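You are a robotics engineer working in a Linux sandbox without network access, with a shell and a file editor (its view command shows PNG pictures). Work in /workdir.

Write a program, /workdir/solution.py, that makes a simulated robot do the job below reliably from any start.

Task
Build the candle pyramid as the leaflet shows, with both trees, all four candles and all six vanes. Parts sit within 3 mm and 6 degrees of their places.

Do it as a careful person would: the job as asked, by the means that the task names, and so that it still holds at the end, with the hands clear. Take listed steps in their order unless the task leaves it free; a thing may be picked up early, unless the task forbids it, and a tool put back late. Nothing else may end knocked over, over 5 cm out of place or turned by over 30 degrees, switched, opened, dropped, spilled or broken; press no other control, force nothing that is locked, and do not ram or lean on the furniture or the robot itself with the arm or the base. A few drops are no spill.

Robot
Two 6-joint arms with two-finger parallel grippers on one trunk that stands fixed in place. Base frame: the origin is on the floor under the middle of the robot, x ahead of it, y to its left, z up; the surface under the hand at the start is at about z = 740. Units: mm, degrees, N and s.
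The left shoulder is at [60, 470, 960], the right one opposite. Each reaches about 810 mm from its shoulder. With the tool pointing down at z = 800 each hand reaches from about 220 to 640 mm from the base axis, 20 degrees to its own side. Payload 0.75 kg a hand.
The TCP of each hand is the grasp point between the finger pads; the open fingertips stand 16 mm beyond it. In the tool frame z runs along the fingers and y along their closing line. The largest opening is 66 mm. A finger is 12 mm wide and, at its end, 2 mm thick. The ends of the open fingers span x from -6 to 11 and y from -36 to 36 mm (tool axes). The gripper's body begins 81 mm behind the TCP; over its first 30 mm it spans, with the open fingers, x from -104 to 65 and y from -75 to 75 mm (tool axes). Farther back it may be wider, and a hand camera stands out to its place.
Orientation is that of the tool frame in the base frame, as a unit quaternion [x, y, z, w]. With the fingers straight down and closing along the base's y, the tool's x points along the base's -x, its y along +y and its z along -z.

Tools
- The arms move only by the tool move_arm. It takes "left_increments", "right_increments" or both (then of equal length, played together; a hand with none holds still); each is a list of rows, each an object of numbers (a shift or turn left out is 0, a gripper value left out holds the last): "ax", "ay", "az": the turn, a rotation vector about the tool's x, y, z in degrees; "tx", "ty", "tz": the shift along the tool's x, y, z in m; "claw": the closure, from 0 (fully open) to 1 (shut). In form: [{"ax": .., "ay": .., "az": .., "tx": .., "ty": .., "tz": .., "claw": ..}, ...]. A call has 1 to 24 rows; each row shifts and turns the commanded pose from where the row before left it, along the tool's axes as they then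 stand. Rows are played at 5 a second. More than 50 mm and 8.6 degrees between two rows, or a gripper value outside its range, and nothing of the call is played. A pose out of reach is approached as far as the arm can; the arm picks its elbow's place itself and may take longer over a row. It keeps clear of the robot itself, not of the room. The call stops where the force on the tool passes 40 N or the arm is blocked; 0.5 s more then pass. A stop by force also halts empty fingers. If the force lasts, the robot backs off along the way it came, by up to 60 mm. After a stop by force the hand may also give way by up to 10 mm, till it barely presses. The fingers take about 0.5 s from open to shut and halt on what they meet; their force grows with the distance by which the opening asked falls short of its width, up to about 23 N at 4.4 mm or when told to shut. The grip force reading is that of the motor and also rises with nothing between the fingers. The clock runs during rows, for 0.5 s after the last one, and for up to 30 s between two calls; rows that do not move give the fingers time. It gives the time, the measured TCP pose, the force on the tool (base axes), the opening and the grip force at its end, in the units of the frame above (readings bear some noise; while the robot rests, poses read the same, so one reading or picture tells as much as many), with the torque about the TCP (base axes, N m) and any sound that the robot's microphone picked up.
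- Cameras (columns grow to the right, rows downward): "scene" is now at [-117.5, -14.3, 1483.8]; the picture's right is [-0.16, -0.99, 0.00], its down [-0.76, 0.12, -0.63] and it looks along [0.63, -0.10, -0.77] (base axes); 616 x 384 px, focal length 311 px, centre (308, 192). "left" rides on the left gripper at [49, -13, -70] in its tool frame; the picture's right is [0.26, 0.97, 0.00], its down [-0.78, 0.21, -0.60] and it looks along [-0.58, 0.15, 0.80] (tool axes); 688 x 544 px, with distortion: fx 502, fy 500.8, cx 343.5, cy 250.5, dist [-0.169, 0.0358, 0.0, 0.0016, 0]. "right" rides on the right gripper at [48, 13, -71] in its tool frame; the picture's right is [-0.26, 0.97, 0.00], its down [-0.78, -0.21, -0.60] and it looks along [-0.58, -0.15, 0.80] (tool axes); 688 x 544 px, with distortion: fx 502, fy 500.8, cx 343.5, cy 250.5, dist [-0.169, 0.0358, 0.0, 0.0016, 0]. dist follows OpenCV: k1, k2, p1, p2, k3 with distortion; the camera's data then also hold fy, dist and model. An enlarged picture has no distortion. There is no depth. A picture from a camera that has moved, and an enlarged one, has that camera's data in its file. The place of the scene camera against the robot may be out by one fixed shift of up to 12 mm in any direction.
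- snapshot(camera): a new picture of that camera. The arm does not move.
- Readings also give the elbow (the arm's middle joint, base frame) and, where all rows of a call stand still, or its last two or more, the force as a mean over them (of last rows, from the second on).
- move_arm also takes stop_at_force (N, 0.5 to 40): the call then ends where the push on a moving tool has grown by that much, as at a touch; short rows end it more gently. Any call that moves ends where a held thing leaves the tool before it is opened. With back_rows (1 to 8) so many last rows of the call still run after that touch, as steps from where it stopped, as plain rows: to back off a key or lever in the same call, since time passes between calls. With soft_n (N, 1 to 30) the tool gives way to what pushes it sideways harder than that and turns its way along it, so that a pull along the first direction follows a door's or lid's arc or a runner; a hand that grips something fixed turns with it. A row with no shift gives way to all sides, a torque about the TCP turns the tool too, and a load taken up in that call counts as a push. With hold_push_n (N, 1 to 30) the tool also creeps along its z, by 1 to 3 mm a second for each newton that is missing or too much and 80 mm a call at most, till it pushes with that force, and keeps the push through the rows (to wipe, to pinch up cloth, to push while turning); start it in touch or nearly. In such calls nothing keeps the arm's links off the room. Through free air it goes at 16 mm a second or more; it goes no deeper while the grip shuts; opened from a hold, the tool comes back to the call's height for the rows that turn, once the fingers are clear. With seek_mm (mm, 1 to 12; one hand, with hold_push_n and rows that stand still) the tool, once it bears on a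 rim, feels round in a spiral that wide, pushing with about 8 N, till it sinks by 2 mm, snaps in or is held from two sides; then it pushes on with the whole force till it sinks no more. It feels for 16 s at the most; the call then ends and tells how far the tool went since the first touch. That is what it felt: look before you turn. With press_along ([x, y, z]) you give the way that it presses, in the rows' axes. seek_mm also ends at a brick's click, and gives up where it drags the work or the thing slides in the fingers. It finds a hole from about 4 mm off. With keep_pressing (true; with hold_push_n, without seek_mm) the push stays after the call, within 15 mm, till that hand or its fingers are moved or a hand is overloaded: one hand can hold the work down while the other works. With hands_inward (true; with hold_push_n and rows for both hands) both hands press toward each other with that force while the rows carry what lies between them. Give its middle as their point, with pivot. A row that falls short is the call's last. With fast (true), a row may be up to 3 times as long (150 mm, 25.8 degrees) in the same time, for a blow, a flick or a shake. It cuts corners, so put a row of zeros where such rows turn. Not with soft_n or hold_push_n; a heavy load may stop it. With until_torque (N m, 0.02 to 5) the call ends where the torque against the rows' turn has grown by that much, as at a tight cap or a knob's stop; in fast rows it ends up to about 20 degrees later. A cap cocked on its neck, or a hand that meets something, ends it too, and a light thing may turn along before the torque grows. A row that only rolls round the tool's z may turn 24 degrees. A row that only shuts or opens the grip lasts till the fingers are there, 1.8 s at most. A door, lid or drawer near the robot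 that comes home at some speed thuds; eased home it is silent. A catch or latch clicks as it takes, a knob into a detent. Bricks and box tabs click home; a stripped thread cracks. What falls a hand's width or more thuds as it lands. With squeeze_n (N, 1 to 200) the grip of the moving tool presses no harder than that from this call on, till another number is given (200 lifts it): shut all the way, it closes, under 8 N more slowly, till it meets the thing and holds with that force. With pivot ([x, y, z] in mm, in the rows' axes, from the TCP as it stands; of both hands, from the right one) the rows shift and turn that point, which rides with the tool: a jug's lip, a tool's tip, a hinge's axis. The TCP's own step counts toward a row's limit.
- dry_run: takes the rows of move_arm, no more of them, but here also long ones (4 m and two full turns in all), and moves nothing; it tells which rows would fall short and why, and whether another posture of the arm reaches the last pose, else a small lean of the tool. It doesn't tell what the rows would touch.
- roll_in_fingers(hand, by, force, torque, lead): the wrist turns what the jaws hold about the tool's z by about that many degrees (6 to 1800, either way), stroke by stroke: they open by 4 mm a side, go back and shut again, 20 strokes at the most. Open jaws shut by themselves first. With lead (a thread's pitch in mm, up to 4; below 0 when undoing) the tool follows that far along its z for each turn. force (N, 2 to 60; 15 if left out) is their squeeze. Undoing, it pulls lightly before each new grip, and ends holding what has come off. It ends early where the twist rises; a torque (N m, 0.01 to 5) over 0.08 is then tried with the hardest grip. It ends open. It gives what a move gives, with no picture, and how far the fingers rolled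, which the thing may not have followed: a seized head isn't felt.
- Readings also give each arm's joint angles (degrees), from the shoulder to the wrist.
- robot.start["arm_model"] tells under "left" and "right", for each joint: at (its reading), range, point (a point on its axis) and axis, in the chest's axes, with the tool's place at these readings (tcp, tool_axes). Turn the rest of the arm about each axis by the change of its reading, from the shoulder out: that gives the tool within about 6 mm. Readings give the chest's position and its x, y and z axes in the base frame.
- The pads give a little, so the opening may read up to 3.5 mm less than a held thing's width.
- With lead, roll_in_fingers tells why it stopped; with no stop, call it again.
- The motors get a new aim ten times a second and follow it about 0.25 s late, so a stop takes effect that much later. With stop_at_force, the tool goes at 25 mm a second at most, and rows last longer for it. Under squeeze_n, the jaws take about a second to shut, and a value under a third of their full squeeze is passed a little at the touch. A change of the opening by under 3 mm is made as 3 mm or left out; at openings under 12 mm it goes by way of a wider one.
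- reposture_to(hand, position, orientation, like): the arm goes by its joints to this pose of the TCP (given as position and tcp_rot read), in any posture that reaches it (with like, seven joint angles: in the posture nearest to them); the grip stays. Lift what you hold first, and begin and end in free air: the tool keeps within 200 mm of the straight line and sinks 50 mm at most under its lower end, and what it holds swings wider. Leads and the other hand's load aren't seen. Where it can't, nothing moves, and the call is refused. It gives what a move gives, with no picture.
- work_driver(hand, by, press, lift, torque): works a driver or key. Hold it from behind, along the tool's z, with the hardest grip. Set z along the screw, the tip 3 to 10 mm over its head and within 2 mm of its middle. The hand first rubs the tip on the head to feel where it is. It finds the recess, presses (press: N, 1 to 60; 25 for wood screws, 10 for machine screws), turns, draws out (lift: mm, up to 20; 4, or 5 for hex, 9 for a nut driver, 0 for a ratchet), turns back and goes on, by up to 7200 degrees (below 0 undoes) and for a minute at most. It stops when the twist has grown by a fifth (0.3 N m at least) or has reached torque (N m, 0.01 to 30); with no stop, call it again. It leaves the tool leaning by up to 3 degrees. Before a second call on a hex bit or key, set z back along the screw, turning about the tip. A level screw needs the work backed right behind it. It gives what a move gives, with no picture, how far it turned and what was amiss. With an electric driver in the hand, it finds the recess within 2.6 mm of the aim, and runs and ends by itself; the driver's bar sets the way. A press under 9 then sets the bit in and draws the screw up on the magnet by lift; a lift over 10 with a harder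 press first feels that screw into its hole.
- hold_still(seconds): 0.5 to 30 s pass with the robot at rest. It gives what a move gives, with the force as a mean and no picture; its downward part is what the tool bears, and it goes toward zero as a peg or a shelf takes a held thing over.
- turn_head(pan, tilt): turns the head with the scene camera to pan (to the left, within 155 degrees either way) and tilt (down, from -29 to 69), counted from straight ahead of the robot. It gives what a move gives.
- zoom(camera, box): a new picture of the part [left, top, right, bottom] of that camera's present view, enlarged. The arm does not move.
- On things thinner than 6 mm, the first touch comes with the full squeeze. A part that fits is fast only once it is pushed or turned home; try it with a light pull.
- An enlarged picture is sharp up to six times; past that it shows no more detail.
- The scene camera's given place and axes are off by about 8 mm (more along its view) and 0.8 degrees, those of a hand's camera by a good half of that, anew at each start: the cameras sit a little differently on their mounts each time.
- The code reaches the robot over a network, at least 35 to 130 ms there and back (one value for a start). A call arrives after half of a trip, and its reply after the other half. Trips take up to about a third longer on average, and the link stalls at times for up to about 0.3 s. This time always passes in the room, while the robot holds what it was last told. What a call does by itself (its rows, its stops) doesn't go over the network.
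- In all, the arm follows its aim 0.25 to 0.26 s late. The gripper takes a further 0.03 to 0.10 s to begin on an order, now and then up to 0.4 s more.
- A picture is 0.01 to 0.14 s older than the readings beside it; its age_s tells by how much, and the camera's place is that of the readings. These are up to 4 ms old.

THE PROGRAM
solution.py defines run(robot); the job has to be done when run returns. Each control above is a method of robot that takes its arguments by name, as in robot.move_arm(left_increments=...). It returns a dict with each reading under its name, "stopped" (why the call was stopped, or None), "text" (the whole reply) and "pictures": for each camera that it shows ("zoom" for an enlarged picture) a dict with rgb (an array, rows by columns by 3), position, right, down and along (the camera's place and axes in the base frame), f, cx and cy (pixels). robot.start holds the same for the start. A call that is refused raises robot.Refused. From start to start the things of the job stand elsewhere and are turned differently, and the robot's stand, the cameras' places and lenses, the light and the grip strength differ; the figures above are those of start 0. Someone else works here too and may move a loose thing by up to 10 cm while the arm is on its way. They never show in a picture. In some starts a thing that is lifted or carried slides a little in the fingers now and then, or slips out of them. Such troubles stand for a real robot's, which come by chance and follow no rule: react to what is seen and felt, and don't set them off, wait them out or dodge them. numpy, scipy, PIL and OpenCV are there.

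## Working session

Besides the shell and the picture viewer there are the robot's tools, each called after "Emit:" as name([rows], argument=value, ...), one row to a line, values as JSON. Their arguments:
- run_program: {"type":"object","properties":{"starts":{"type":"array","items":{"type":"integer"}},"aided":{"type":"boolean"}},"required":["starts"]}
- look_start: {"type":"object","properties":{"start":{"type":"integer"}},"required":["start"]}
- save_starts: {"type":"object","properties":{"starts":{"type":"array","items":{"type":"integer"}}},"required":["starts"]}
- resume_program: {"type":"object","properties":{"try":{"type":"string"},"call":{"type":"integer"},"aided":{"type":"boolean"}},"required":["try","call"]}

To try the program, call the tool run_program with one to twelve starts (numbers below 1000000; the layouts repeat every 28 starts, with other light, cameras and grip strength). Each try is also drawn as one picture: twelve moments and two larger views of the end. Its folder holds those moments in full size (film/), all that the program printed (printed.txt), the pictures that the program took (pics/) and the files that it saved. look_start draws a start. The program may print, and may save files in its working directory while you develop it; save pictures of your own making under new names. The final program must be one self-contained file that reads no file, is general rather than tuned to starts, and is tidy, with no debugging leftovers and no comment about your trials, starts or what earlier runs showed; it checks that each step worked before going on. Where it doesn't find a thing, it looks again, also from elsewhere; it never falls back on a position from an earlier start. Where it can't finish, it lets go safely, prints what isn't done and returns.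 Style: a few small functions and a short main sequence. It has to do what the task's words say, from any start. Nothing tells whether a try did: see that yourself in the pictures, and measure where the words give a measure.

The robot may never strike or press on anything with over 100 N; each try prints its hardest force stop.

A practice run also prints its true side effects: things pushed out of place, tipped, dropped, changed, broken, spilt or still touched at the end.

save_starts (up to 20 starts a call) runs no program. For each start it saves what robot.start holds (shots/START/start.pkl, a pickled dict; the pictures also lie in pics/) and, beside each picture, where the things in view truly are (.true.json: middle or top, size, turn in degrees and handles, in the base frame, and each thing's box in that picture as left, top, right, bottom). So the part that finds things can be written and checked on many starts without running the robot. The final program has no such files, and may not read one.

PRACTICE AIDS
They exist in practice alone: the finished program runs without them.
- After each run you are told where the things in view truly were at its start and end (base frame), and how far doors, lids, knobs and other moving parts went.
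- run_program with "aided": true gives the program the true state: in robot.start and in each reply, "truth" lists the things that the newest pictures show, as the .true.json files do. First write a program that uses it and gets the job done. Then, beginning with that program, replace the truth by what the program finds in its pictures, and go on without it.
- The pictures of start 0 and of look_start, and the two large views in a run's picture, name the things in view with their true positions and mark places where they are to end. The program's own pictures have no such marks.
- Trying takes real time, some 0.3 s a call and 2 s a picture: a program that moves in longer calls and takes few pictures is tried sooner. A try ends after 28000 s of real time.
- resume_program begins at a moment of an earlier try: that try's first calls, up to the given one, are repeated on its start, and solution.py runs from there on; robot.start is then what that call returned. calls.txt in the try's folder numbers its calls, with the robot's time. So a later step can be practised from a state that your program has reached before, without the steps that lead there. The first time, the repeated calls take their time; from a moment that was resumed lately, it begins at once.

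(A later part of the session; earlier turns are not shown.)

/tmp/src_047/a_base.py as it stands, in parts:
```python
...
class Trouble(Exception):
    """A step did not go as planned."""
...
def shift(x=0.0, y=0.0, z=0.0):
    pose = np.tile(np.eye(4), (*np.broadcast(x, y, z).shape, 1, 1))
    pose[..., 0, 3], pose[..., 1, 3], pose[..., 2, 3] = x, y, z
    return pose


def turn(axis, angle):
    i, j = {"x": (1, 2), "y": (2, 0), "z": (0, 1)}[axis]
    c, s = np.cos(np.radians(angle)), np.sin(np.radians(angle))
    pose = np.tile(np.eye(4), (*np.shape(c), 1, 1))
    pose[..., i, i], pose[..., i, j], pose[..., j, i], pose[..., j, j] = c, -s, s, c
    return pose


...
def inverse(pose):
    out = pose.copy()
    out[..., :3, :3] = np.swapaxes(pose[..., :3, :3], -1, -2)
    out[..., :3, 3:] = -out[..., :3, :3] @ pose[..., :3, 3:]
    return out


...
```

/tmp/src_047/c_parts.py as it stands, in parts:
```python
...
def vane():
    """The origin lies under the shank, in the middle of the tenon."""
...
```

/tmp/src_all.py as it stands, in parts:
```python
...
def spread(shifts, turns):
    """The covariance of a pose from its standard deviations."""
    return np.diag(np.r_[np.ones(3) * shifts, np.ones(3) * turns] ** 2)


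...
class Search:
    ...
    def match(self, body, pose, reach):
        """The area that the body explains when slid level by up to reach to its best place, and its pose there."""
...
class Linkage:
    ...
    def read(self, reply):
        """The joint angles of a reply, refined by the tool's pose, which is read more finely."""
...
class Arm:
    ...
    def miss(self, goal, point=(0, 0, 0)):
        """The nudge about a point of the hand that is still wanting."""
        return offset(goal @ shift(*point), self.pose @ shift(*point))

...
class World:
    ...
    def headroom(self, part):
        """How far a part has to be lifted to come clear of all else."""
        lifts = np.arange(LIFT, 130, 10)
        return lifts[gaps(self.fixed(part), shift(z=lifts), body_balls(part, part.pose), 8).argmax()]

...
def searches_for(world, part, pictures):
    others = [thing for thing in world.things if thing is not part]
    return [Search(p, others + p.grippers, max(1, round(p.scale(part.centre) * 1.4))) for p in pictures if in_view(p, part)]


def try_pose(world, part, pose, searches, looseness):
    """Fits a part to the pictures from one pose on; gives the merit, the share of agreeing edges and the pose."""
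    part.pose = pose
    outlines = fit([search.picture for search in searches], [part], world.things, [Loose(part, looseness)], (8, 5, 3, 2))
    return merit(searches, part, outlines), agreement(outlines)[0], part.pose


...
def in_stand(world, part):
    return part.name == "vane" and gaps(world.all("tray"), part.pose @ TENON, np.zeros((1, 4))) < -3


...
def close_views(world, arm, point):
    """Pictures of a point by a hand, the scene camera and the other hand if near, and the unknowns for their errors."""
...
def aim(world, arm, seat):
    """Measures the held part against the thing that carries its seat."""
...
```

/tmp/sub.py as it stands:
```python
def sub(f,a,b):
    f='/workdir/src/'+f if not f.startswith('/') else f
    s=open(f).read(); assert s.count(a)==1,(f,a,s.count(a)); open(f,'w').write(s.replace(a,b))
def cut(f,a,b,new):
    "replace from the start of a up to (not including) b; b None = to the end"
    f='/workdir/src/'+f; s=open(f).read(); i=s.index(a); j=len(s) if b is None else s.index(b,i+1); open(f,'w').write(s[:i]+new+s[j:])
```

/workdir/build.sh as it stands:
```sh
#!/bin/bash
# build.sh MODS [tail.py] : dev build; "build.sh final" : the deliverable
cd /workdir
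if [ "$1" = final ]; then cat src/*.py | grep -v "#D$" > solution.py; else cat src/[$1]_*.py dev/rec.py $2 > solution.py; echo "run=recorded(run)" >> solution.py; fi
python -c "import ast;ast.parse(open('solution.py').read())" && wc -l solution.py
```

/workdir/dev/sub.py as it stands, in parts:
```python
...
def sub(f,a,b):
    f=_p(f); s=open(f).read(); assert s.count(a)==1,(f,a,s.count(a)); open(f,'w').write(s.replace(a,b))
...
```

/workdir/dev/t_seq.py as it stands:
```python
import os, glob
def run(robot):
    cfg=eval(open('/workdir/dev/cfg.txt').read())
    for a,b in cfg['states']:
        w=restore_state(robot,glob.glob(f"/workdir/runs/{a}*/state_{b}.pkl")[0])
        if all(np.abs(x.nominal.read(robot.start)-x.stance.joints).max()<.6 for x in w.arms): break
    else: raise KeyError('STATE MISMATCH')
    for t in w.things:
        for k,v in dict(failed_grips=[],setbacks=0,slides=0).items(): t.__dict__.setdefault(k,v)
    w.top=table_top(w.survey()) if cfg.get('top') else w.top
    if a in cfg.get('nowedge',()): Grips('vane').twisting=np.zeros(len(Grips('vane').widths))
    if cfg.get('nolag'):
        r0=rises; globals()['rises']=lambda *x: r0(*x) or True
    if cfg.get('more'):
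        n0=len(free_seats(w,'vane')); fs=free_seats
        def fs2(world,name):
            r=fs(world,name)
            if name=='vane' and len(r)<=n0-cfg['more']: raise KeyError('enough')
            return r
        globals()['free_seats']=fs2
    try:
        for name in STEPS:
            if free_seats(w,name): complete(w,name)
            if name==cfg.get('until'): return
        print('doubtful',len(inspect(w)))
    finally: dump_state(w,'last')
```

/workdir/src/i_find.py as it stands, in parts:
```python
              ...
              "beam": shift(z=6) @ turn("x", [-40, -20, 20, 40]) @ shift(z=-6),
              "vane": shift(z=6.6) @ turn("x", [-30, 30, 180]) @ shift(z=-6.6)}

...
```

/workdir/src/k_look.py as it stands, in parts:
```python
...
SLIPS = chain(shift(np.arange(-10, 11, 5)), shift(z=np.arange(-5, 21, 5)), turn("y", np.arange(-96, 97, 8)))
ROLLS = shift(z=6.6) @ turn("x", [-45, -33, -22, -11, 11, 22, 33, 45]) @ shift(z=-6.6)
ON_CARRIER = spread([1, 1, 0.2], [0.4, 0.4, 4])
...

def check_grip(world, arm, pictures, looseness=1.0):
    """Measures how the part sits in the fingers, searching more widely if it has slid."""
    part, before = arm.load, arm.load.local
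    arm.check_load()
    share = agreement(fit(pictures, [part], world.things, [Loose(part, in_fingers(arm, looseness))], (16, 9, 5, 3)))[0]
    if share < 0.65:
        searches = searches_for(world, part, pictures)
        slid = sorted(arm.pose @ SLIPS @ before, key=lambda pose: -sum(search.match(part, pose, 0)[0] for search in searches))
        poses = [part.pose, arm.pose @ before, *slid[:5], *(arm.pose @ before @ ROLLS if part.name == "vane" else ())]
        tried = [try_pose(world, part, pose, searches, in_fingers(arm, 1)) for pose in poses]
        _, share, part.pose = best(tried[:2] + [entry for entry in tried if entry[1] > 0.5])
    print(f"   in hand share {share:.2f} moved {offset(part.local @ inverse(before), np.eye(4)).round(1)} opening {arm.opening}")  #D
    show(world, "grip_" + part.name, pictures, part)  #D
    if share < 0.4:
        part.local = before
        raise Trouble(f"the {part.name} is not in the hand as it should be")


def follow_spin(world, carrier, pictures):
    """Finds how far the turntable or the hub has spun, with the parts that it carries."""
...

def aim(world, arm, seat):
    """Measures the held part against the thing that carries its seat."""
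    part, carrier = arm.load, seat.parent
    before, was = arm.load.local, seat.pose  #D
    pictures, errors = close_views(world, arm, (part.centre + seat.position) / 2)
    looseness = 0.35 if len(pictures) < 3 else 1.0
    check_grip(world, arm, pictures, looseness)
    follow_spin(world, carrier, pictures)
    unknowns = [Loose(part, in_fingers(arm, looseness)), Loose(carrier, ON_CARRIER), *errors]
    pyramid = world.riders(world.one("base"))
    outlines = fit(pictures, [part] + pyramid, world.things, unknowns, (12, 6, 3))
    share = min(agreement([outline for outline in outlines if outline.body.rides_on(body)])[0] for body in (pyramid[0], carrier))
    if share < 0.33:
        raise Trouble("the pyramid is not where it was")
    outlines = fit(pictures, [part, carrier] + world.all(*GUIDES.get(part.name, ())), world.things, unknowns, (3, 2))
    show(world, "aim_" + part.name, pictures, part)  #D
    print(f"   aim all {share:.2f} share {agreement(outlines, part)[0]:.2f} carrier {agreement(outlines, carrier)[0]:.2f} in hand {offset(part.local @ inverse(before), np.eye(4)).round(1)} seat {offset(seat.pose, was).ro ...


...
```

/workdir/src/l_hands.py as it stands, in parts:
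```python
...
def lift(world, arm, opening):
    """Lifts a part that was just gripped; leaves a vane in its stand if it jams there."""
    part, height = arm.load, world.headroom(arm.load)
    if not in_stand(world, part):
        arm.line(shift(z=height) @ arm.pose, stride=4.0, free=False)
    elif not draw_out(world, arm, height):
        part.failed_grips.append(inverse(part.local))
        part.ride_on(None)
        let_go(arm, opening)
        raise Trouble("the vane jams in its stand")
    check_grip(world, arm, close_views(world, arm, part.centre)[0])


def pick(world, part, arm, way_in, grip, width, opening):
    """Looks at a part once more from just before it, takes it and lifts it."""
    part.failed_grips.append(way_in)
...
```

```bash
cd /workdir; d=$(ls -d runs/047_start147*); grep -n "STATE" $d/out.txt | tail -8; awk '/STATE vane3/,/STATE vane5/' $d/out.txt | cut -c1-190 | head -70; sed -n '/^class Arm/,$p' src/f_arm.py
```

```text
387:STATE shaft1 call 683
418:STATE hub1 call 741
458:STATE vane1 call 821
499:STATE vane2 call 894
551:STATE vane3 call 983
590:STATE vane4 call 1031
685:STATE vane5 call 1185
752:STATE vane6 call 1363
STATE vane3 call 983
vane try 1 call 983 cpu 344
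  pick vane cost 0.6 left at [22.  0. 16.] lean 13 width 11.8 open 28 skew 0
   standoff share 1.00 moved [-0.   0.1  0.1 -0.1  0.1 -0.1]
      feed settle miss [-0.2  0.2 -0.6  0.1  0.  -0.1]
      feed aim 5.2 miss [ 2.3  0.5 -5.3  0.1  0.  -0.1] F [-9.5  0.9  4. ]
      feed aim 2.7 miss [ 0.9  0.3 -2.5  0.1  0.  -0.1] F [-10.4   0.5   3.4]
      feed aim 0.2 miss [ 0.1  0.4 -1.1  0.1  0.1 -0.1] F [-10.2   0.3   3.5]
      feed aim -0.0 miss [-0.2  0.5 -0.7 -0.   0.2  0.6] F [-8.3 -1.   3.7]
   grasp miss [-0.4  0.2 -0.7  0.   0.2  0.1] opening 10.8 width 11.8
   loose try y 0 turn [-0.8 -0.2  0.7  0.4 -1.8 -0. ]
   loose board share 0.76 moved [-0.9  0.8 -0.   0.   0.  -0.2]
   loose lag [ 1.4 -0.4  1.4 -0.3 -0.5  0.4] F [ 5.6  0.2 -8.6]
   loose lag [ 0.6  0.   0.7 -0.1 -0.5  0.2] F [-0.6 -0.4 -9.8]
   loose board share 0.80 moved [-2.3  0.1 -0.   0.   0.   0.1]
   in hand share 0.88 moved [ 0.4 -0.7 -1.2 -1.2  0.6  0.4] opening 10.8
  place cost 0.4 left open 28
   in hand share 0.82 moved [-0.8  0.3  1.3  1.3 -0.5 -0.3] opening 10.8
   aim all 0.89 share 0.83 carrier 0.88 in hand [-0.4  0.3  1.   1.1 -0.3 -0.3] seat [ 0.3 -0.1  0.2 -0.3  0.2  0.7] drift [ 0.1 -0.2 -0.3  0.   0.  -0. ]
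      feed settle miss [ 0.2 -0.5  2.1 -0.2 -0.2  0. ]
      feed settle miss [-0.9  0.6 -3.   0.4  0.4  0.2]
      feed settle miss [-0.3  0.2 -1.4  0.2  0.2  0.1]
      feed settle miss [ 0.7 -0.8  1.7 -0.2 -0.3 -0.2]
      feed aim 18.3 miss [  1.3   0.3 -18.8  -0.2  -0.3   0.2] F [ 19.6 -19.8   3.5]
      feed aim 15.8 miss [  1.1  -0.2 -12.8  -0.5  -0.3   0.3] F [ 23.3 -22.8   3.5]
      feed aim 13.3 miss [  1.5  -0.3 -10.2  -0.3  -0.2   0. ] F [ 14.6 -14.9  -0.2]
      feed aim 9.3 miss [  1.1  -0.5 -10.3  -0.2  -0.1   0.1] F [ 4.5 -5.9  2.6]
      feed aim 5.8 miss [ 0.2  0.  -9.2 -0.1  0.   0.2] F [ 7.4 -8.3  4.5]
      feed aim 4.7 miss [ 1.   0.  -4.9 -0.1 -0.2  0.2] F [ 19.2 -18.7   2.3]
      feed aim 0.7 miss [ 1.1 -0.1  0.1 -0.1 -0.3  0.3] F [ 20.2 -21.4   2.1]
      feed aim -3.3 miss [ 0.6  0.5  0.7  0.1 -0.1  0.4] F [ 19.7 -20.4   4. ]
      feed aim -5.0 miss [-2.3  0.3  3.6  0.3  0.6 -0.1] F [ 12.2 -12.1  10.7]
   attempt 0 short -3.6
   in hand share 0.79 moved [-1.3  0.2  0.2  0.8  3.9 -0.1] opening 10.8
   aim all 0.84 share 0.82 carrier 0.81 in hand [-1.1  0.3  0.3  0.9  3.8 -0.1] seat [ 2.7 -0.  -1.1  0.3  3.1  2.3] drift [ 0.2 -0.2 -0.2  0.   0.  -0. ]
   before release off seat [-0.2 -0.3 -0.9  0.   0.2 -2.2] misfit 0.39
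   spin hub share 0.57 by 0
   spin hub share 0.57 by 0
   after release share 0.95 off seat [-0.3 -0.4  0.3 -0.3  3.  -3.1]
STATE vane4 call 1031
vane try 1 call 1031 cpu 367
  spin option 62 for left: effort 0.0 by left, cost 5.7 against 7.0
  spin option 108 for right: effort 0.0 by left, cost 5.7 against 7.0
   surprise 9.1 travel 127
   fixture tray [38, 88, 89, 88] moved [-2.4  2.6 -0.   0.   0.   0.1]
   spin hub share 0.49 by -8
   spin hub share 0.49 by -8
   rotor holds 4
   found vane area 766 at [ 238. -540.  759.] tilt 15
vane try 2 call 1053 cpu 390
   identify vane share 0.08 merit -2/-20 at [ 237.6 -516.8  771.5] tilt 89
  pick vane cost 3.7 left at [18. -7. 13.] lean 22 width 17.67766952966369 open 26 skew 0
   standoff share 0.79 moved [-0.3  0.4  0.8 -0.8 -1.2  0.1]
      feed settle miss [-0.7 -0.4 -0.4 -0.1  0.   0.1]
      feed aim 5.1 miss [-1.9 -1.2 -5.2 -0.1  0.1  0.1] F [2.2 0.4 4.8]
      feed aim 2.6 miss [-1.1 -0.8 -3.2 -0.2  0.1  0. ] F [3.  0.7 4. ]
      feed aim 0.1 miss [ 0.  -0.1 -0.8 -0.1  0.   0. ] F [3.1 0.4 5.2]
      feed aim -0.0 miss [ 0.   0.7 -0.5  0.1  0.   0.1] F [-8.3 -0.6  2.9]
   grasp miss [ 0.1  0.8 -0.5  0.2 -0.1  0.1] opening 16.9 width 17.67766952966369
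   in hand share 0.68 moved [ 2.7 -0.5  1.7  0.1  0.6 -0.1] opening 16.9
  place cost 1.1 left open 34
   in hand share 0.90 moved [-1.9  8.3  1.4 45.3 -1.6  0.2] opening 10.8
   aim all 0.81 share 0.91 carrier 0.87 in hand [-1.6  8.5  1.6 46.  -1.6  0.5] seat [ 0.2  0.1 -0.   0.2 -0.   1.2] drift [ 0.2 -0.3 -0.2 -0.  -0.   0. ]
      feed settle miss [ 2.2  5.7 -8.4  1.   0.6  0.4]
      feed settle miss [ 3.3  2.2  2.4 -0.2 -0.5  0.9]
   surprise 15.0 travel 1
      feed settle miss [-6.6 -7.2  2.5 -0.3 -0.1 -1.1]
      feed settle miss [ 3.5  0.8  4.9 -0.4 -0.4  0.3]
      feed aim 15.1 miss [  0.1  -1.2 -11.9  -0.4  -0.4  -0. ] F [ 17.5 -19.    4.1]
      feed aim 12.6 miss [ 0.4 -1.4 -8.6 -0.5 -0.5 -0.2] F [ 19.4 -18.7   3. ]
class Arm:
    """Knows where its hand truly is, and leads it there against the friction in the joints."""

    def __init__(self, robot, side, reply, shot):
        self.robot, self.side = robot, side
        self.load = self.stance = self.other = None
        self.nominal, self.true, self.errors = Linkage(side), Linkage(side), np.zeros(6)
        self.mount = inverse(self.nominal.tool(self.nominal.read(reply))) @ camera_pose(shot)
        self.rest = self.nominal.joints_for(shift(280, -540 * SIDES[side], 1100) @ turn("y", 180))
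        self.note(reply)
        self.start_afresh()

    def start_afresh(self):
        """Takes the present pose for the commanded one, which the robot does not tell."""
        self.command, self.friction = self.stance.joints, Friction(self.nominal, self.stance.joints)

    @property
    def pose(self):
        return self.stance.pose

    @property
    def joints(self):
        return self.stance.joints + self.errors

    def note(self, reply):
        self.opening, self.force = reply[self.side + "_opening"], np.array(reply[self.side + "_contact_force"])
        self.stance = Stance(self, self.nominal.read(reply), self.opening)
        if self.load is not None:
            self.load.parent = self.stance

    def joints_at(self, poses):
        """The true joint angles that put the hand at poses near its present one."""
        spin = Rotation.from_rotvec(-self.stance.drift[3:], degrees=True).as_matrix()
        poses = np.array(poses)
        poses[..., :3, :3], poses[..., :3, 3] = spin @ poses[..., :3, :3], poses[..., :3, 3] - self.stance.drift[:3]
        return self.true.joints_for(poses)

    def rows_to(self, command, stride, ease=False):
        way = np.linspace(self.command, command, 7)
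        poses = self.nominal.tool(way)
        steps = np.array([offset(b, a) for a, b in zip(poses, poses[1:])])
        count = int(6 * max(np.linalg.norm(steps[:, :3], axis=1).max() / stride,
                            np.linalg.norm(steps[:, 3:], axis=1).max() / 7.5, np.abs(way[1] - way[0]).max() / 11)) + 1
        shares = np.r_[np.arange(count), [count - 0.45, count - 0.15] if ease and count > 1 else [], count] / count
        poses, self.command = self.nominal.tool(way[0] + shares[:, None] * (command - way[0])), command
        steps = [offset(inverse(a) @ b, np.eye(4)) / [1000, 1000, 1000, 1, 1, 1] for a, b in zip(poses, poses[1:])]
        return [dict(zip(("tx", "ty", "tz", "ax", "ay", "az"), step.tolist())) for step in steps]

    def play(self, rows):
        for first in range(0, len(rows), 24):
            reply = self.robot.move_arm(**{self.side + "_increments": rows[first:first + 24]})
            self.note(reply)
            self.other.note(reply)
            if reply["stopped"]:
                self.start_afresh()
                raise Trouble(f"the {self.side} arm was stopped: {reply['stopped']}")

    def follow(self, path, free=True, stride=42.0):
        """Goes through joint angles. In free air it learns how the joints trail."""
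        if not np.isfinite(path).all():
            raise Trouble(f"the {self.side} arm cannot reach there")
        rows, start = [], self.stance.joints
        last, path = start, np.array(path) - self.errors
        for k, joints in enumerate(path):
            ways = np.sign(joints - last) * (np.abs(joints - last) > (0.025, 0.025, 0.04, 0.1, 0.1, 0.1))
            rows += self.rows_to(joints + self.friction.lag(joints, ways), stride, k == len(path) - 1)
            last = np.where(ways, joints, last)
        self.play(rows + [{}, {}])
        now = self.stance.joints
        if np.linalg.norm(offset(*self.nominal.tool(np.array([now, path[-1]]))) * [1, 1, 1, 5, 5, 5]) > 45:
            self.start_afresh()
            raise Trouble(f"the {self.side} arm did not get where it was sent")
        if free:
            self.friction.learn(now, ways, self.command - now, np.abs(now - start).max())

    def line(self, goal, stride=8.0, free=True):
        """Goes straight to a pose near by."""
        step = offset(goal, self.pose)
        count = int(max(np.linalg.norm(step[:3]) / stride, np.linalg.norm(step[3:]) / 4)) + 1
        self.follow(self.joints_at([nudged(self.pose, step * (k + 1) / count) for k in range(count)]), free)

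    def miss(self, goal, point=(0, 0, 0)):
        """The nudge about a point of the hand that is still wanting."""
        return offset(goal @ shift(*point), self.pose @ shift(*point))

    def settle(self, goal, point=(0, 0, 0), slack=(1.0, 1.0, 1.2), free=True):
        """Goes to a pose near by, and again if a point of the hand misses its place by more than the slack."""
        for _ in range(4):
            self.line(goal, free=free)
            print(f"      feed settle miss {self.miss(goal, point).round(1)}")  #D
            if np.linalg.norm(self.miss(goal, point)[:3] / slack) < 1:
                break

    def feed(self, goal, way, point=(0, 0, 0), beyond=0.0, patience=3):
        """Steps along a way to a goal, or presses a little beyond it; gives how far short of the goal it stays.

        Where the hand or its load is held up, it keeps pressing lightly and works round the line in a small spiral.
        """
        aim = short = self.miss(goal, point)[:3] @ way
        aside, stalls = np.zeros(3), 0
        for step in (3, 2.5, 2.5, *[4] * 60):
            aim, before = max(aim - step, short - GIVE - min(stalls, 4) / 2, -beyond), short
            stir = 0.5 * np.sqrt(max(stalls - 1, 0)) * np.cross(way, turn("z", 137.5 * stalls)[:3, 0])
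            self.line(shift(*aside + stir - way * aim) @ goal, free=False)
            miss = self.miss(goal, point)[:3]
            short = miss @ way
            print(f"      feed aim {aim:.1f} miss {self.miss(goal, point).round(1)} F {self.force}")  #D
            stalls = stalls + 1 if before - short < 0.7 and short - aim > 1.5 else 0
            aside = aside + 0.7 * (miss + stir - way * short) if short - aim > 1.8 else aside / 2
            if stalls > (patience if short > 2.5 else 1) or (aim == -beyond and short < 1.4):
                break
        return short

    def has_lost_load(self):
        return self.load is not None and self.opening < min(self.held_opening - 1.0, 1.5)

    def check_load(self):
        if self.has_lost_load():
            raise Trouble(f"the {self.load.name} has slipped out of the fingers")

    def open_to(self, opening):
        self.play([{"claw": float(np.clip(1 - opening / WIDEST, 0, 1))}])


class Calibration:
    """The errors of an arm's joint readings, its camera's mount and its shoulder, as the unknown of a fit."""
    covariance = block_diag(2.5 ** 2 * np.eye(6), spread(3.5, 0.5), spread(3.5, [0.3, 0.3, 0.01]))

    def __init__(self, arm):
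        self.arm, self.home, self.stances = arm, arm.mount, {}

    def add(self, stance, camera, doubt):
        """Takes in where the camera was found to be at one more stance."""
        self.stances[stance] = camera, np.diag(doubt ** -2.0)
        for _ in range(3):
            normal = np.linalg.inv(self.covariance)
            push = -normal @ self.strain()
            for each, (seen, weight) in self.stances.items():
                each.update()
                slopes = self.effect(each)
                normal += slopes.T @ weight @ slopes
                push += slopes.T @ weight @ offset(seen, each.camera.pose)
            self.move(np.linalg.solve(normal, push))

    def effect(self, stance):
        """The nudge of the camera at a stance for a unit of each error."""
        eye, axes, linkage = stance.camera.position, stance.pose[:3, :3], self.arm.true
        return np.c_[linkage.jacobian(stance.joints + self.arm.errors, eye), block_diag(axes, axes),
                     lever(eye - linkage.shoulder[:3, 3])]

    def strain(self):
        arm = self.arm
        return np.r_[arm.errors, offset(arm.mount, self.home), offset(arm.true.shoulder, arm.nominal.shoulder)]

    def slopes(self, outline):
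        stance = outline.picture.camera.parent
        if stance not in self.stances:
            return np.zeros((len(outline.points), len(self.covariance)))
        return outline.gradient(stance.camera) @ self.effect(stance)

    def move(self, step):
        arm = self.arm
        arm.errors, arm.mount = arm.errors + step[:6], nudged(arm.mount, step[6:12])
        arm.true.shoulder = nudged(arm.true.shoulder, step[12:])
        for stance in {*self.stances, arm.stance}:
            stance.update()


class Drift:
    """What is left of the error of one stance, as the unknown of a fit."""

    def __init__(self, stance, covariance):
        self.stance, self.covariance = stance, covariance

    def strain(self):
        return self.stance.drift

    def slopes(self, outline):
        return outline.gradient(self.stance)

    def move(self, step):
        self.stance.drift = self.stance.drift + step
        self.stance.update()
```

```bash
cd /workdir; python - <<'E'
import glob,re,numpy as np
out=[];n=0
for f in sorted(glob.glob('runs/04[027]_*/out.txt')):
    L=open(f).read().split('\n'); name=''
    for i,l in enumerate(L):
        m=re.match(r'(\w+) try',l)
        if m: name=m.group(1)
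        if l.startswith('   aim all'):
            v=[np.array(x.split(),float) for x in re.findall(r'\[([^\]]*)\]',l)]
            n+=1
            nxt=L[i+1].strip()[:14]
            if max(np.linalg.norm(v[0][3:]),np.linalg.norm(v[1][3:]))>10: out.append((f[5:17],i,name,v[0][3:],v[1][3:],nxt))
print(n)
for o in out: print(*o)
E
```

```text
888
042_start158 81 tree [-0.  -0.1  0. ] [  0.5   2.8 -11.4] feed settle mi
042_start158 98 tree [ 0.  -0.1  0. ] [  0.2   2.9 -10.5] feed settle mi
042_start158 111 tree [ 0.1 -1.7 -0. ] [-1.4 -2.9 19.3] before release
042_start158 115 tree [-0.1 -0.7 -0. ] [  1.3   3.  -24.5] feed settle mi
047_start147 612 vane [46.  -1.6  0.5] [ 0.2 -0.   1.2] feed settle mi
047_start147 629 vane [ -1.9 -23.7  -1. ] [ 0.  -0.4 -1. ] before release
047_start149 92 tree [ 0.7 11.7  0.3] [-0.5  0.2 -0.1] feed settle mi
```

```bash
cd /workdir/dev; cat sub.py; cat > /tmp/e.py <<'E'
exec(open('sub.py').read())
sub('k_look','''def check_grip(world, arm, pictures, looseness=1.0):''','''def check_way_up(world, vane, pictures):
    """Notes that a vane is the other way up, if the pictures show that clearly better."""
    searches, poses = searches_for(world, vane, pictures), (vane.pose, vane.pose @ rolled(180))
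    (score, share, _), (rival, rival_share, turned) = [try_pose(world, vane, pose, searches, spread(1.5, 2)) for pose in poses]
    vane.pose = turned if rival > score and rival_share > share + 0.09 else poses[0]
    print(f"   FLIPPED {share:.2f} {rival_share:.2f} {score:.0f} {rival:.0f}") if rival > score and rival_share > share + 0.09 else 0  #D


def check_grip(world, arm, pictures, looseness=1.0):''')
sub('k_look','''        raise Trouble(f"the {part.name} is not in the hand as it should be")
''','''        raise Trouble(f"the {part.name} is not in the hand as it should be")
    if part.name == "vane":
        check_way_up(world, part, pictures)
''')
sub('k_look','''ROLLS = shift(z=6.6) @ turn("x", [-45, -33, -22, -11, 11, 22, 33, 45]) @ shift(z=-6.6)''','''ROLLS = rolled([-45, -33, -22, -11, 11, 22, 33, 45])''')
sub('i_find','''"vane": shift(z=6.6) @ turn("x", [-30, 30, 180]) @ shift(z=-6.6)}''','''"vane": rolled([-30, 30, 180])}''')
sub('l_hands','''            aim(world, arm, seat)
        short =''','''            aim(world, arm, seat)
            if np.linalg.norm(arm.miss(seat.pose @ inverse(part.local))[3:]) > 30:
                raise Trouble(f"the {part.name} has turned in the fingers")
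        short =''')
E
python /tmp/e.py; cat ../src/c_parts.py ../src/a_base.py
```

```text
def _p(f): return f if f.startswith('/') else '/workdir/src/'+f+('' if f.endswith('.py') else '.py')
def sub(f,a,b):
    f=_p(f); s=open(f).read(); assert s.count(a)==1,(f,a,s.count(a)); open(f,'w').write(s.replace(a,b))
def cut(f,a,b,new):
    "replace from the start of a up to (not including) b; b None = to the end"
    f=_p(f); s=open(f).read(); i=s.index(a); j=len(s) if b is None else s.index(b,i+1); open(f,'w').write(s[:i]+new+s[j:])


# ---------------------------------------------------------------- the things of the job

# For each material: its mean tone, the spread of that, and how its two colour ratios change with brightness.
COLOURS = [
    (FLOOR, (4.35, -0.41, -0.10), (0.38, 0.055, 0.035), (-0.03, 0.0)),
    (BOARD, (4.12, 0.15, -0.345), (0.30, 0.042, 0.035), (0.0, 0.0)),
    (BASE, (4.05, 0.46, -0.54), (0.30, 0.055, 0.05), (0.0, 0.0)),
    (PALE, (4.80, 0.085, -0.41), (0.25, 0.04, 0.038), (-0.08, 0.17)),
    (WOOD, (4.45, 0.23, -0.58), (0.32, 0.045, 0.042), (-0.05, 0.12)),
    (WHITE, (5.0, -0.03, -0.14), (0.28, 0.035, 0.04), (0.0, 0.05)),
    (RED, (3.8, 1.33, -0.24), (0.36, 0.24, 0.07), (-0.2, 0.0)),
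    (GREEN, (3.62, -0.71, -0.69), (0.30, 0.08, 0.08), (-0.1, -0.05)),
    (GREEN, (3.1, -0.37, -0.45), (0.5, 0.08, 0.07), (0.0, 0.0)),
    (BRASS, (3.7, 0.45, -1.3), (0.42, 0.17, 0.2), (-0.15, 0.1)),
    (WALL, (5.0, -0.03, -0.03), (0.3, 0.04, 0.04), (0.0, 0.0)),
    (ROBOT, (3.1, -0.04, -0.04), (0.42, 0.09, 0.08), (0.0, 0.0)),
]

CUPS = [(70.75 * a, 70.75 * b) for a in (1, -1) for b in (1, -1)]
DOWELS = [(75.0, 0.0), (-75.0, 0.0)]
PEGS = [(34.0, 0.0), (-34.0, 0.0)]
SLOTS = turn("z", np.arange(0, 360, 60)) @ shift(18.7, 0, 25)
CANDLE_HOLDERS = [(x, 0.0) for x in (-99, -33, 33, 99)]
POST_HOLDERS = [(26.0, 170.0), (74.0, 170.0)]
SHAFT_HOLDER = (122.0, 170.0)
VANE_STANDS = [(x, y) for x in (-85, 0, 85) for y in (0, 162)]
TENON = shift(z=-10)

# Sections through a finger: the tool's z, the span along x, and the span outward from the grip.
FINGER = np.array([(-73, -20, 20, 6, 30), (-50, -27, 27, 6, 27), (-24, -16.5, 17, 3, 21), (15.5, 1, 6, 0, 2)])


def rod(material, radius, low, high, at=(0.0, 0.0)):
    return Lathe(material, [(0, low), (radius, low), (radius, high), (0, high)], at)


def finger(side):
    return [Block(ROBOT, [(x, side * y, z) for z, *spans in FINGER for x in spans[:2] for y in spans[2:]])]


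def vane():
    """The origin lies under the shank, in the middle of the tenon."""
    bend = [(93.1 + 12 * np.cos(a), 10.5 + 12 * np.sin(a)) for a in np.radians(np.linspace(100.5, 0, 6))]
    blade = [(x, side * y, z) for x, y in [(30.4, 11), *bend] for side in (1, -1) for z in (1.35, -1.35)]
    tenon = [(side * x, y, z) for x, z in ((7, 0), (7, -18), (5, -20)) for side in (1, -1) for y in (2, -2)]
    return [box(PALE, (-5.5, 32), (-5.9, 5.9), (0, 13.2)), Block(PALE, tenon),
            Block(PALE, carry(shift(z=6.6) @ turn("x", 28), blade))]


SHAPES = {
    "base": [Lathe(BASE, [(0, 0), (124.7, 0), (124.7, 11.6), (122.9, 15), (121, 18), (0, 18)]), rod(BRASS, 11.8, 18, 21),
             Lathe(WALL, [(0, 18), (3, 18), (3, 38.5), (2.2, 39.3), (0, 39.3)]),
             *(Lathe(PALE, [(0, 18), (4, 18), (4, 34.6), (3, 35.6), (0, 35.6)], at) for at in DOWELS),
             *(Lathe(BRASS, [(0, 18), (16.8, 18), (16.8, 21), (10.5, 21), (10.5, 35.6), (9, 35.6), (7.5, 34), (7.5, 21),
                             (0, 21)], at) for at in CUPS)],
    "rack": [box(BOARD, (-133.9, 145.8), (-29.7, 292.8), (0, 8)), rod(BOARD, 9.5, 8, 28, SHAFT_HOLDER),
             *(rod(BOARD, 10.5, 8, 22, at) for at in CANDLE_HOLDERS),
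             *(rod(PALE, 2.5, 8, 18, (x, 68)) for x in (-99, -33)),
             *(box(BOARD, (x - 5, x + 5), (238, 288), (8, 20)) for x in (-38, 52))],
    "tray": [box(BOARD, (-128.4, 128.4), (-29.7, 292.8), (0, 8)),
             *(box(BOARD, (-8, 8), (-13, 13), (8, 30), shift(*at)) for at in VANE_STANDS)],
    "leaflet": [Block(WHITE, [(x, y, z) for x in (-212, 212) for y, z in ((0, 0), (150, 262), (300, 0))])],
    "turntable": [rod(WHITE, 52, 0, 6), rod(PALE, 11, 6, 46), *(rod(PALE, 3, 6, 18, at) for at in PEGS)],
    "tree": [rod(WOOD, 10, 0, 14),
             Lathe(GREEN, [(0, 14), (14, 14), (14, 22), (10.5, 28), (12, 28), (12, 36), (8, 42), (9, 42), (9, 51),
                           (0.8, 64), (0, 64)])],
    "post": [Lathe(WOOD, [(0, 0), (9.7, 0), (9.7, 21), (7.2, 25.7), (9.3, 30.3), (7.2, 35.6), (9.1, 52.6), (7.1, 69.4),
                          (9.7, 75.6), (9.7, 100), (4, 100), (4, 114.8), (2.8, 116), (0, 116)])],
    "candle": [Lathe(RED, [(0, 0), (6.9, 0), (6.9, 62), (2.2, 69), (0, 70)])],
    "beam": [box(RED, (-90, 90), (-12.8, 12.8), (0, 12)),
             *(rod(HOLE, r, z - 0.03, z + 0.03, (x, 0)) for x, r in ((-75, 4.2), (0, 6.2), (75, 4.2)) for z in (0, 12))],
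    "shaft": [Lathe(PALE, [(0, 0), (4, 0), (4, 18), (6, 18), (6, 103.5), (4, 103.5), (4, 122), (3, 123), (0, 123)])],
    "hub": [Lathe(WOOD, [(0, 0), (29, 0), (29, 24), (28, 25), (0, 25)]),
            Lathe(RED, [(0, 25), (8.9, 25), (8.9, 43.7), (6.2, 48.3), (0, 51)]),
            *(box(HOLE, (-7.6, 7.6), (-3.3, 3.3), (-0.03, 0.03), slot) for slot in SLOTS)],
    "vane": vane(),
    "palm": [box(ROBOT, (-20, 20), (-75, 75), (-99, -73)), box(ROBOT, (-40, 24), (-28, 28), (-200, -86)),
             Block(ROBOT, [(x, y, z) for x, z in ((-40, -115), (-40, -133), (-75, -136), (-115, -116), (-104, -95))
                           for y in (-25, 25)])],
    "trunk": [box(ROBOT, (-200, 180), (-600, 600), (TABLE, 835)),
              *(rod(ROBOT, 95, 835, 1000, (60, y)) for y in (470, -470))],
    "upper arm": [box(ROBOT, (-30, 80), (-40, 40), (0, 330))],
    "forearm": [box(ROBOT, (-30, 30), (-36, 36), (-20, 320))],
    "left finger": finger(1),
    "right finger": finger(-1),
}

# The leaflet's steps: the part, what carries it, its seats on that, and how deep it sinks into them.
STEPS = {
    "turntable": ("base", [shift(z=21) @ turn("z", 90)], 18.3),
    "tree": ("turntable", [shift(*at, 6) for at in PEGS], 12),
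    "post": ("base", [shift(*at, 18) for at in DOWELS], 17.6),
    "candle": ("base", [shift(*at, 21) for at in CUPS], 14.6),
    "beam": ("base", [shift(z=118)], 16),
    "shaft": ("base", [shift(z=45)], 85),
    "hub": ("shaft", [shift(z=103.5)], 19.5),
    "vane": ("hub", SLOTS, 20),
}
GUIDES = {"beam": ("post",), "shaft": ("beam", "turntable")}
SPINNING = "turntable", "hub"
"""Builds the candle pyramid with two arms, guided by fitting models of the parts to camera pictures.

Lengths are in mm and angles in degrees. A pose is a 4 x 4 matrix in the robot's base frame.
"""
import functools
import itertools

import cv2
import numpy as np
from scipy.linalg import block_diag
from scipy.spatial import ConvexHull, cKDTree
from scipy.spatial.transform import Rotation

TABLE = 740.0
UP = np.array([0.0, 0.0, 1.0])


class Trouble(Exception):
    """A step did not go as planned."""


SETBACKS = Trouble, ValueError, IndexError


def best(entries):
    return max(entries, key=lambda entry: entry[0])


def cheapest(entries):
    return min(entries, key=lambda entry: entry[0], default=(np.inf,))


# ---------------------------------------------------------------- poses

def unit(v):
    return v / np.maximum(np.linalg.norm(v, axis=-1, keepdims=True), 1e-12)


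def shift(x=0.0, y=0.0, z=0.0):
    pose = np.tile(np.eye(4), (*np.broadcast(x, y, z).shape, 1, 1))
    pose[..., 0, 3], pose[..., 1, 3], pose[..., 2, 3] = x, y, z
    return pose


def turn(axis, angle):
    i, j = {"x": (1, 2), "y": (2, 0), "z": (0, 1)}[axis]
    c, s = np.cos(np.radians(angle)), np.sin(np.radians(angle))
    pose = np.tile(np.eye(4), (*np.shape(c), 1, 1))
    pose[..., i, i], pose[..., i, j], pose[..., j, i], pose[..., j, j] = c, -s, s, c
    return pose


def chain(*choices):
    """Every product of one pose out of each choice, as a stack."""
    poses = np.eye(4)[None]
    for choice in choices:
        poses = (poses[:, None] @ np.reshape(choice, (-1, 4, 4))).reshape(-1, 4, 4)
    return poses


def inverse(pose):
    out = pose.copy()
    out[..., :3, :3] = np.swapaxes(pose[..., :3, :3], -1, -2)
    out[..., :3, 3:] = -out[..., :3, :3] @ pose[..., :3, 3:]
    return out


def carry(pose, points):
    """Points taken along by a pose, or by each of a stack of poses."""
    place = pose[..., :3, 3] if pose.ndim == 2 or np.ndim(points) == 1 else pose[..., None, :3, 3]
    return np.asarray(points, float) @ np.swapaxes(pose[..., :3, :3], -1, -2) + place


def nudged(pose, step):
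    """The pose shifted by step[:3] and turned about its own origin by step[3:], both in outer axes."""
    out = pose.copy()
    out[:3, :3] = Rotation.from_rotvec(step[3:], degrees=True).as_matrix() @ pose[:3, :3]
    out[:3, 3] += step[:3]
    return out


def offset(pose, origin):
    """The step that nudges origin into pose."""
    spin = Rotation.from_matrix(pose[:3, :3] @ origin[:3, :3].T).as_rotvec(degrees=True)
    return np.r_[pose[:3, 3] - origin[:3, 3], spin]


def lever(arm):
    """Turns a nudge about one point into the same nudge about a point that lies so far from it."""
    matrix = np.eye(6)
    matrix[:3, 3:] = np.radians(np.cross(np.eye(3), arm)).T
    return matrix


def angle_between(a, b):
    return np.degrees(np.arccos(np.clip(np.sum(unit(a) * unit(b), axis=-1), -1, 1)))


def heading(v):
    return np.degrees(np.arctan2(v[1], v[0]))


def wrapped(angle, period=360.0):
    return (angle + period / 2) % period - period / 2
```

```bash
cd /workdir/dev; cat > /tmp/e.py <<'E'
exec(open('sub.py').read())
sub('c_parts','''SHAPES = {
    "base"''','''def rolled(angles):
    """Turns of a vane about the axis of its shank."""
    return shift(z=6.6) @ turn("x", angles) @ shift(z=-6.6)


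SHAPES = {
    "base"''')
sub('k_look','''    if part.name == "vane":
        check_way_up(world, part, pictures)
''','')
sub('k_look','''rival_share > share + 0.09 else poses[0]''','''rival_share > share + 0.08 else poses[0]''')
sub('k_look','''    print(f"   FLIPPED {share:.2f} {rival_share:.2f} {score:.0f} {rival:.0f}") if rival > score and rival_share > share + 0.09 else 0  #D''','''    print(f"   way up {'FLIPPED' if rival > score and rival_share > share + 0.08 else ''} {share:.2f} {rival_share:.2f} {score:.0f} {rival:.0f}")  #D''')
sub('l_hands','''    part, height = arm.load, world.headroom(arm.load)
    if not in_stand(world, part):
''','''    part, height, free = arm.load, world.headroom(arm.load), not in_stand(world, arm.load)
    if free:
''')
sub('l_hands','''        raise Trouble("the vane jams in its stand")
    check_grip(world, arm, close_views(world, arm, part.centre)[0])
''','''        raise Trouble("the vane jams in its stand")
    pictures = close_views(world, arm, part.centre)[0]
    check_grip(world, arm, pictures)
    if free and part.name == "vane":
        check_way_up(world, part, pictures)
''')
E
python /tmp/e.py; cd ..; grep -n STATE runs/047_start162*/out.txt | tail -6; grep -n "STATE" runs/042_start143*/out.txt | tail -6
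echo "dict(until='none',more=1,states=[('047_start162','vane2'),('047_start147','vane4'),('042_start143','vane4'),('042_start143','vane3')])" > dev/cfg.txt; ./build.sh a-m dev/t_seq.py; ls -d runs/047_start162* runs/047_start147* runs/042_start143*
```

```text
452:STATE vane1 call 790
498:STATE vane2 call 856
582:STATE vane3 call 984
649:STATE vane4 call 1109
710:STATE vane5 call 1201
780:STATE vane6 call 1327
437:STATE vane1 call 769
468:STATE vane2 call 811
505:STATE vane3 call 859
562:STATE vane4 call 940
602:STATE vane5 call 1005
720:STATE vane6 call 1193
2707 solution.py
runs/042_start143
runs/047_start147
runs/047_start162
```

```bash
cd /workdir; echo "dict(until='none',more=1,states=[('047_start162','vane2'),('047_start147','vane4'),('042_start143','vane5')])" > dev/cfg.txt; cat dev/rec.py | head -80
```

```text
# ---- dev recorder
import pickle as _pk, time as _tm, traceback as _tb
np.set_printoptions(precision=2,suppress=True,linewidth=220)
class Rec:
    def __init__(s,robot):
        s._r=robot; s.start=robot.start; s.Refused=robot.Refused; s.log=[s._strip('start',{},robot.start)]; s.tag=None
    def _strip(s,name,k,r):
        d={a:b for a,b in r.items() if a!='pictures'}
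        d['call']=name; d['args']=k; d['tag']=getattr(s,'tag',None) if 'tag' in s.__dict__ else None; return d
    def __getattr__(s,name):
        def f(**k):
            if len(s.log)>2000 or len(s.log)%20==0 and open('out.txt').read().count('Setback')>9: raise KeyError('dev stop')
            r=getattr(s._r,name)(**k); s.log.append(s._strip(name,k,r)); return r
        return f
    def save(s): _pk.dump(s.log,open('log.pkl','wb'))
def recorded(fn):
    def run(robot):
        r=Rec(robot); t=_tm.process_time()
        so=_sys.stdout; _sys.stdout=f=open('out.txt','w',buffering=1)
        try: fn(r)
        except Exception: _tb.print_exc(file=f)
        finally:
            _sys.stdout=so; f.close(); r.save(); L=open('out.txt').read().splitlines()
            print('\n'.join([l[:110] for l in L if l.startswith('Setback')][:6]+[l[:150] for l in L[-1:]])); print('calls',len(r.log),'cpu',round(_tm.process_time()-t),'MB',__import__('resource').getrusage(0).ru_maxrss//1000)
    return run
import sys as _sys, types as _ty, os as _os
_m=_ty.ModuleType('sol'); _sys.modules['sol']=_m
for _k,_v in list(globals().items()):
    if isinstance(_v,type) and _v.__module__==Rec.__module__ and _k!='Rec': _v.__module__='sol'; setattr(_m,_k,_v)
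class _P(_pk.Pickler):
    def persistent_id(s,o):
        if isinstance(o,Rec): return ('robot',)
        if isinstance(o,np.ndarray) and o.ndim==3 and o.size>300000: return ('rgb',cv2.imencode('.png',np.clip(o+.5,0,255).astype(np.uint8),[cv2.IMWRITE_PNG_COMPRESSION,1])[1].tobytes())
        if isinstance(o,list):
            for k,v in SHAPES.items():
                if o is v: return ('shape',k)
class _U(_pk.Unpickler):
    robot=None
    def persistent_load(s,p): return s.robot if p[0]=='robot' else SHAPES[p[1]] if p[0]=='shape' else cv2.imdecode(np.frombuffer(p[1],np.uint8),1).astype(np.float32)
world_of=[None]
def callno(w): world_of[0]=w; return len(w.robot.log)-1+getattr(w,'call0',0)
def dump_state(w,name):
    _P(open(f'state_{name}.pkl','wb')).dump((callno(w),w)); print('STATE',name,'call',callno(w))
def restore_state(robot,path):
    u=_U(open(path,'rb')); u.robot=robot; c,w=u.load(); w.call0=c; return w
def show(w,tag,pictures,focus=None):
    import os; os.makedirs('ov',exist_ok=True); ims=[]; t0=_tm.process_time()
    for p in pictures:
        im=np.clip(p.rgb*1.3,0,255).astype(np.uint8); eye=p.camera.position; bodies=w.things+p.grippers
        for b in bodies:
            if not in_view(p,b) or b.name in('leaflet','link','palm') or (focus is not None and np.linalg.norm(b.centre-focus.centre)>b.radius+focus.radius+20): continue
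            X=carry(b.pose,np.vstack([s.edges(carry(inverse(b.pose),eye),5/p.scale(b.centre)) for s in b.solids])[:,:3]); X=X[(X-eye)@p.camera.pose[:3,2]>20]; X=X[p.shows(p.project(X))]
            if not len(X): continue
            X=X[cast([o for o in bodies if in_view(p,o)],eye,unit(X-eye))[0]>np.linalg.norm(X-eye,axis=1)-2]; q=np.rint(p.project(X)).astype(int)
            for a,c in ((0,0),(0,1),(1,0),(1,1)): im[q[:,1]+a,q[:,0]+c]=(0,255,255) if b is focus else (255,0,255)
        ims.append(cv2.resize(im,None,fx=480/im.shape[0],fy=480/im.shape[0],interpolation=cv2.INTER_AREA))
    _P(open(f"ov/{callno(w):04d}_{tag}.pkl",'wb')).dump((w,pictures,focus))
    cv2.imwrite(f"ov/{callno(w):04d}_{tag}.jpg",np.hstack([cv2.resize(i,(i.shape[1],480)) for i in ims])[...,::-1],[cv2.IMWRITE_JPEG_QUALITY,88])
```

Emit:
resume_program(try="047_start162", call=856)

```text
start 162: the program ran to its end; ended at 1571 s after 67 calls; force stops 0; side effects: none; picture: runs/048_start162/film.png
truly, at the start (base frame, mm): pyramid base middle [512.0, -71.0, 760.0], turned 176.0 degrees; slim candle middle [428.0, -304.0, 783.0], turned -90.0 degrees; slim candle middle [429.0, -370.0, 783.0], turned -90.0 degrees; slim candle middle [429.0, -436.0, 783.0], turned -90.0 degrees; slim candle middle [429.0, -502.0, 783.0], turned -90.0 degrees; turntable middle [661.0, -639.0, 763.0], turned -32.0 degrees; little fir tree middle [683.0, -308.0, 780.0], turned 169.0 degrees; little fir tree middle [360.0, -296.0, 772.0], turned -168.0 degrees; turned post middle [599.0, -428.0, 806.0], turned -90.0 degrees; turned post middle [599.0, -476.0, 806.0], turned -90.0 degrees; cross beam middle [726.0, -413.0, 757.0], turned 140.0 degrees; centre shaft middle [600.0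, -524.0, 810.0], turned -90.0 degrees; fan hub middle [581.0, -323.0, 773.0], turned -16.0 degrees; fan vane middle [363.0, 347.0, 748.0], turned -148.0 degrees; fan vane middle [435.0, 229.0, 761.0], turned 157.0 degrees; fan vane middle [683.0, 369.0, 752.0], turned 172.0 degrees
truly, at the end (base frame, mm): pyramid base middle [512.0, -71.0, 760.0], turned 176.0 degrees; slim candle middle [436.0, -137.0, 796.0], turned -48.0 degrees; slim candle middle [578.0, -146.0, 796.0], turned -153.0 degrees; slim candle middle [447.0, 4.0, 796.0], turned 41.0 degrees; slim candle middle [588.0, -5.0, 796.0], turned -123.0 degrees; turntable middle [513.0, -71.0, 784.0], turned 2.0 degrees; little fir tree middle [511.0, -37.0, 800.0], turned -149.0 degrees; little fir tree middle [514.0, -105.0, 800.0], turned 143.0 degrees; turned post middle [438.0, -66.0, 816.0], turned -5.0 degrees; turned post middle [587.0, -76.0, 816.0], turned -169.0 degrees; cross beam middle [512.0, -71.0, 864.0], turned 176.0 degrees; centre shaft middle [512.0, -71.0, 848.0], turned -57.0 degrees; fan hub middle [511.0, -70.0, 914.0], turned 96.0 degrees; fan vane middle [363.0, 347.0, 748.0], turned -148.0 degrees; fan vane middle [565.0, -30.0, 911.0], turned 37.0 degrees; fan vane middle [457.0, -110.0, 911.0], turned -144.0 degrees
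KeyError: 'enough'
calls 68 cpu 40 MB 266
```

```bash
cd /workdir; grep -v "feed" runs/048_start162/out.txt | cut -c1-170 | head -40
```

```text
vane try 1 call 856 cpu 2
  spin option 58 for left: effort 0.2 by left, cost 6.1 against 5.1
  spin option -20 for right: effort 0.0 by right, cost 5.6 against 5.1
  pick vane cost 5.1 left at [91.  8. 11.] lean 56 width 2.7 open 19 skew 0
   standoff share 0.95 moved [-0.2  0.2 -0.2  0.   0.2  0.1]
   grasp miss [-0.8 -1.2 -1.6 -0.   0.1  0. ] opening 2.0 width 2.7
   in hand share 0.74 moved [-0.2  0.5  0.6  0.3  0.6  0.2] opening 2.0
   way up FLIPPED 0.73 0.87 416 528
  pass cost 4.2 direct inf (array([16., -0., 20.]), array([360., 160., 940.]))
   in hand share 0.75 moved [-1.7  0.  -1.9 -0.3  0.4 -0. ] opening 2.0
   meeting share 0.90 drift [-0.8 -0.7 -0.7 -0.  -0.  -0. ]
   grasp miss [ 0.2 -1.4 -0.4 -0.1 -0.2 -0.1] opening 10.9 width 11.8
   in hand share 0.91 moved [ 0.4 -0.3 -0.6 -0.1 -0.3 -0.2] opening 10.9
  place cost 0.4 right open 28
   in hand share 0.73 moved [-0.3  0.2 -0.4 -0.6 -0.3  1.1] opening 10.9
   aim all 0.79 share 0.87 carrier 0.86 in hand [-0.2  0.  -0.3  0.1 -0.2  0.1] seat [-0.2 -0.5  0.3  0.1 -0.2  0.2] drift [-0.   0.2 -0.6 -0.  -0.  -0.1]
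   attempt 0 short -1.2
   in hand share 0.80 moved [-0.4 -0.1  0.5 -0.6 -0.2  0.1] opening 10.9
   aim all 0.71 share 0.78 carrier 0.79 in hand [-0.5 -0.1  0.6 -0.3 -0.1  0. ] seat [ 0.5  1.  -0.6  0.3 -0.8 -0.2] drift [-0.1  0.2 -0.7 -0.  -0.  -0. ]
   before release off seat [ 1.1  0.8 -1.3  0.4  0.5  0.3] misfit 0.70
   spin hub share 0.59 by -0
   spin hub share 0.59 by -0
   after release share 0.86 off seat [-0.5 -0.3  0.6  2.5 -2.4 -1.1]
STATE last call 923
Traceback (most recent call last):
  File "solution.py", line 2642, in run
    try: fn(r)
         ~~^^^
  File "solution.py", line 2703, in run
    if free_seats(w,name): complete(w,name)
                           ~~~~~~~~^^^^^^^^
  File "solution.py", line 2557, in complete
    if len(free_seats(world, name)) < missing:
           ~~~~~~~~~~^^^^^^^^^^^^^
  File "solution.py", line 2698, in fs2
    if name=='vane' and len(r)<=n0-cfg['more']: raise KeyError('enough')
                                                ^^^^^^^^^^^^^^^^^^^^^^^^
KeyError: 'enough'
```

Emit:
resume_program(try="047_start147", call=1031)

```text
start 147: the program ran to its end; ended at 2017 s after 136 calls; force stops 0; side effects: none; picture: runs/049_start147/film.png
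truly, at the start (base frame, mm): pyramid base middle [477.0, 79.0, 760.0], turned -179.0 degrees; slim candle middle [348.0, -155.0, 783.0], turned -90.0 degrees; slim candle middle [348.0, -221.0, 783.0], turned -90.0 degrees; slim candle middle [348.0, -287.0, 783.0], turned -90.0 degrees; slim candle middle [348.0, -353.0, 783.0], turned -90.0 degrees; turntable middle [513.0, -187.0, 771.0], turned -90.0 degrees; little fir tree middle [420.0, -270.0, 780.0], turned -5.0 degrees; little fir tree middle [304.0, -277.0, 772.0], turned -10.0 degrees; turned post middle [518.0, -280.0, 806.0], turned -90.0 degrees; turned post middle [518.0, -328.0, 806.0], turned -90.0 degrees; cross beam middle [611.0, -354.0, 759.0], turned 67.0 degrees; centre shaft middle [518.0, -376.0, 810.0], turned -90.0 degrees; fan hub middle [525.0, -496.0, 765.0], turned -163.0 degrees; fan vane middle [301.0, 69.0, 752.0], turned -102.0 degrees; fan vane middle [630.0, 555.0, 752.0], turned -50.0 degrees; fan vane middle [389.0, 466.0, 752.0], turned 83.0 degrees
truly, at the end (base frame, mm): pyramid base middle [477.0, 79.0, 760.0], turned -179.0 degrees; slim candle middle [408.0, 8.0, 796.0], turned -73.0 degrees; slim candle middle [549.0, 9.0, 796.0], turned 48.0 degrees; slim candle middle [406.0, 149.0, 796.0], turned 17.0 degrees; slim candle middle [547.0, 150.0, 796.0], turned -118.0 degrees; turntable middle [477.0, 79.0, 784.0], turned 4.0 degrees; little fir tree middle [480.0, 45.0, 800.0], turned -4.0 degrees; little fir tree middle [475.0, 113.0, 800.0], turned 140.0 degrees; turned post middle [552.0, 80.0, 816.0], turned 32.0 degrees; turned post middle [402.0, 78.0, 816.0], turned -72.0 degrees; cross beam middle [477.0, 78.0, 864.0], turned 1.0 degrees; centre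 shaft middle [477.0, 78.0, 848.0], turned 95.0 degrees; fan hub middle [477.0, 77.0, 914.0], turned -26.0 degrees; fan vane middle [484.0, 10.0, 909.0], turned -84.0 degrees; fan vane middle [416.0, 106.0, 912.0], turned 154.0 degrees; fan vane middle [534.0, 113.0, 912.0], turned 32.0 degrees
Setback: the vane has turned in the fingers
KeyError: 'enough'
calls 137 cpu 79 MB 242
```

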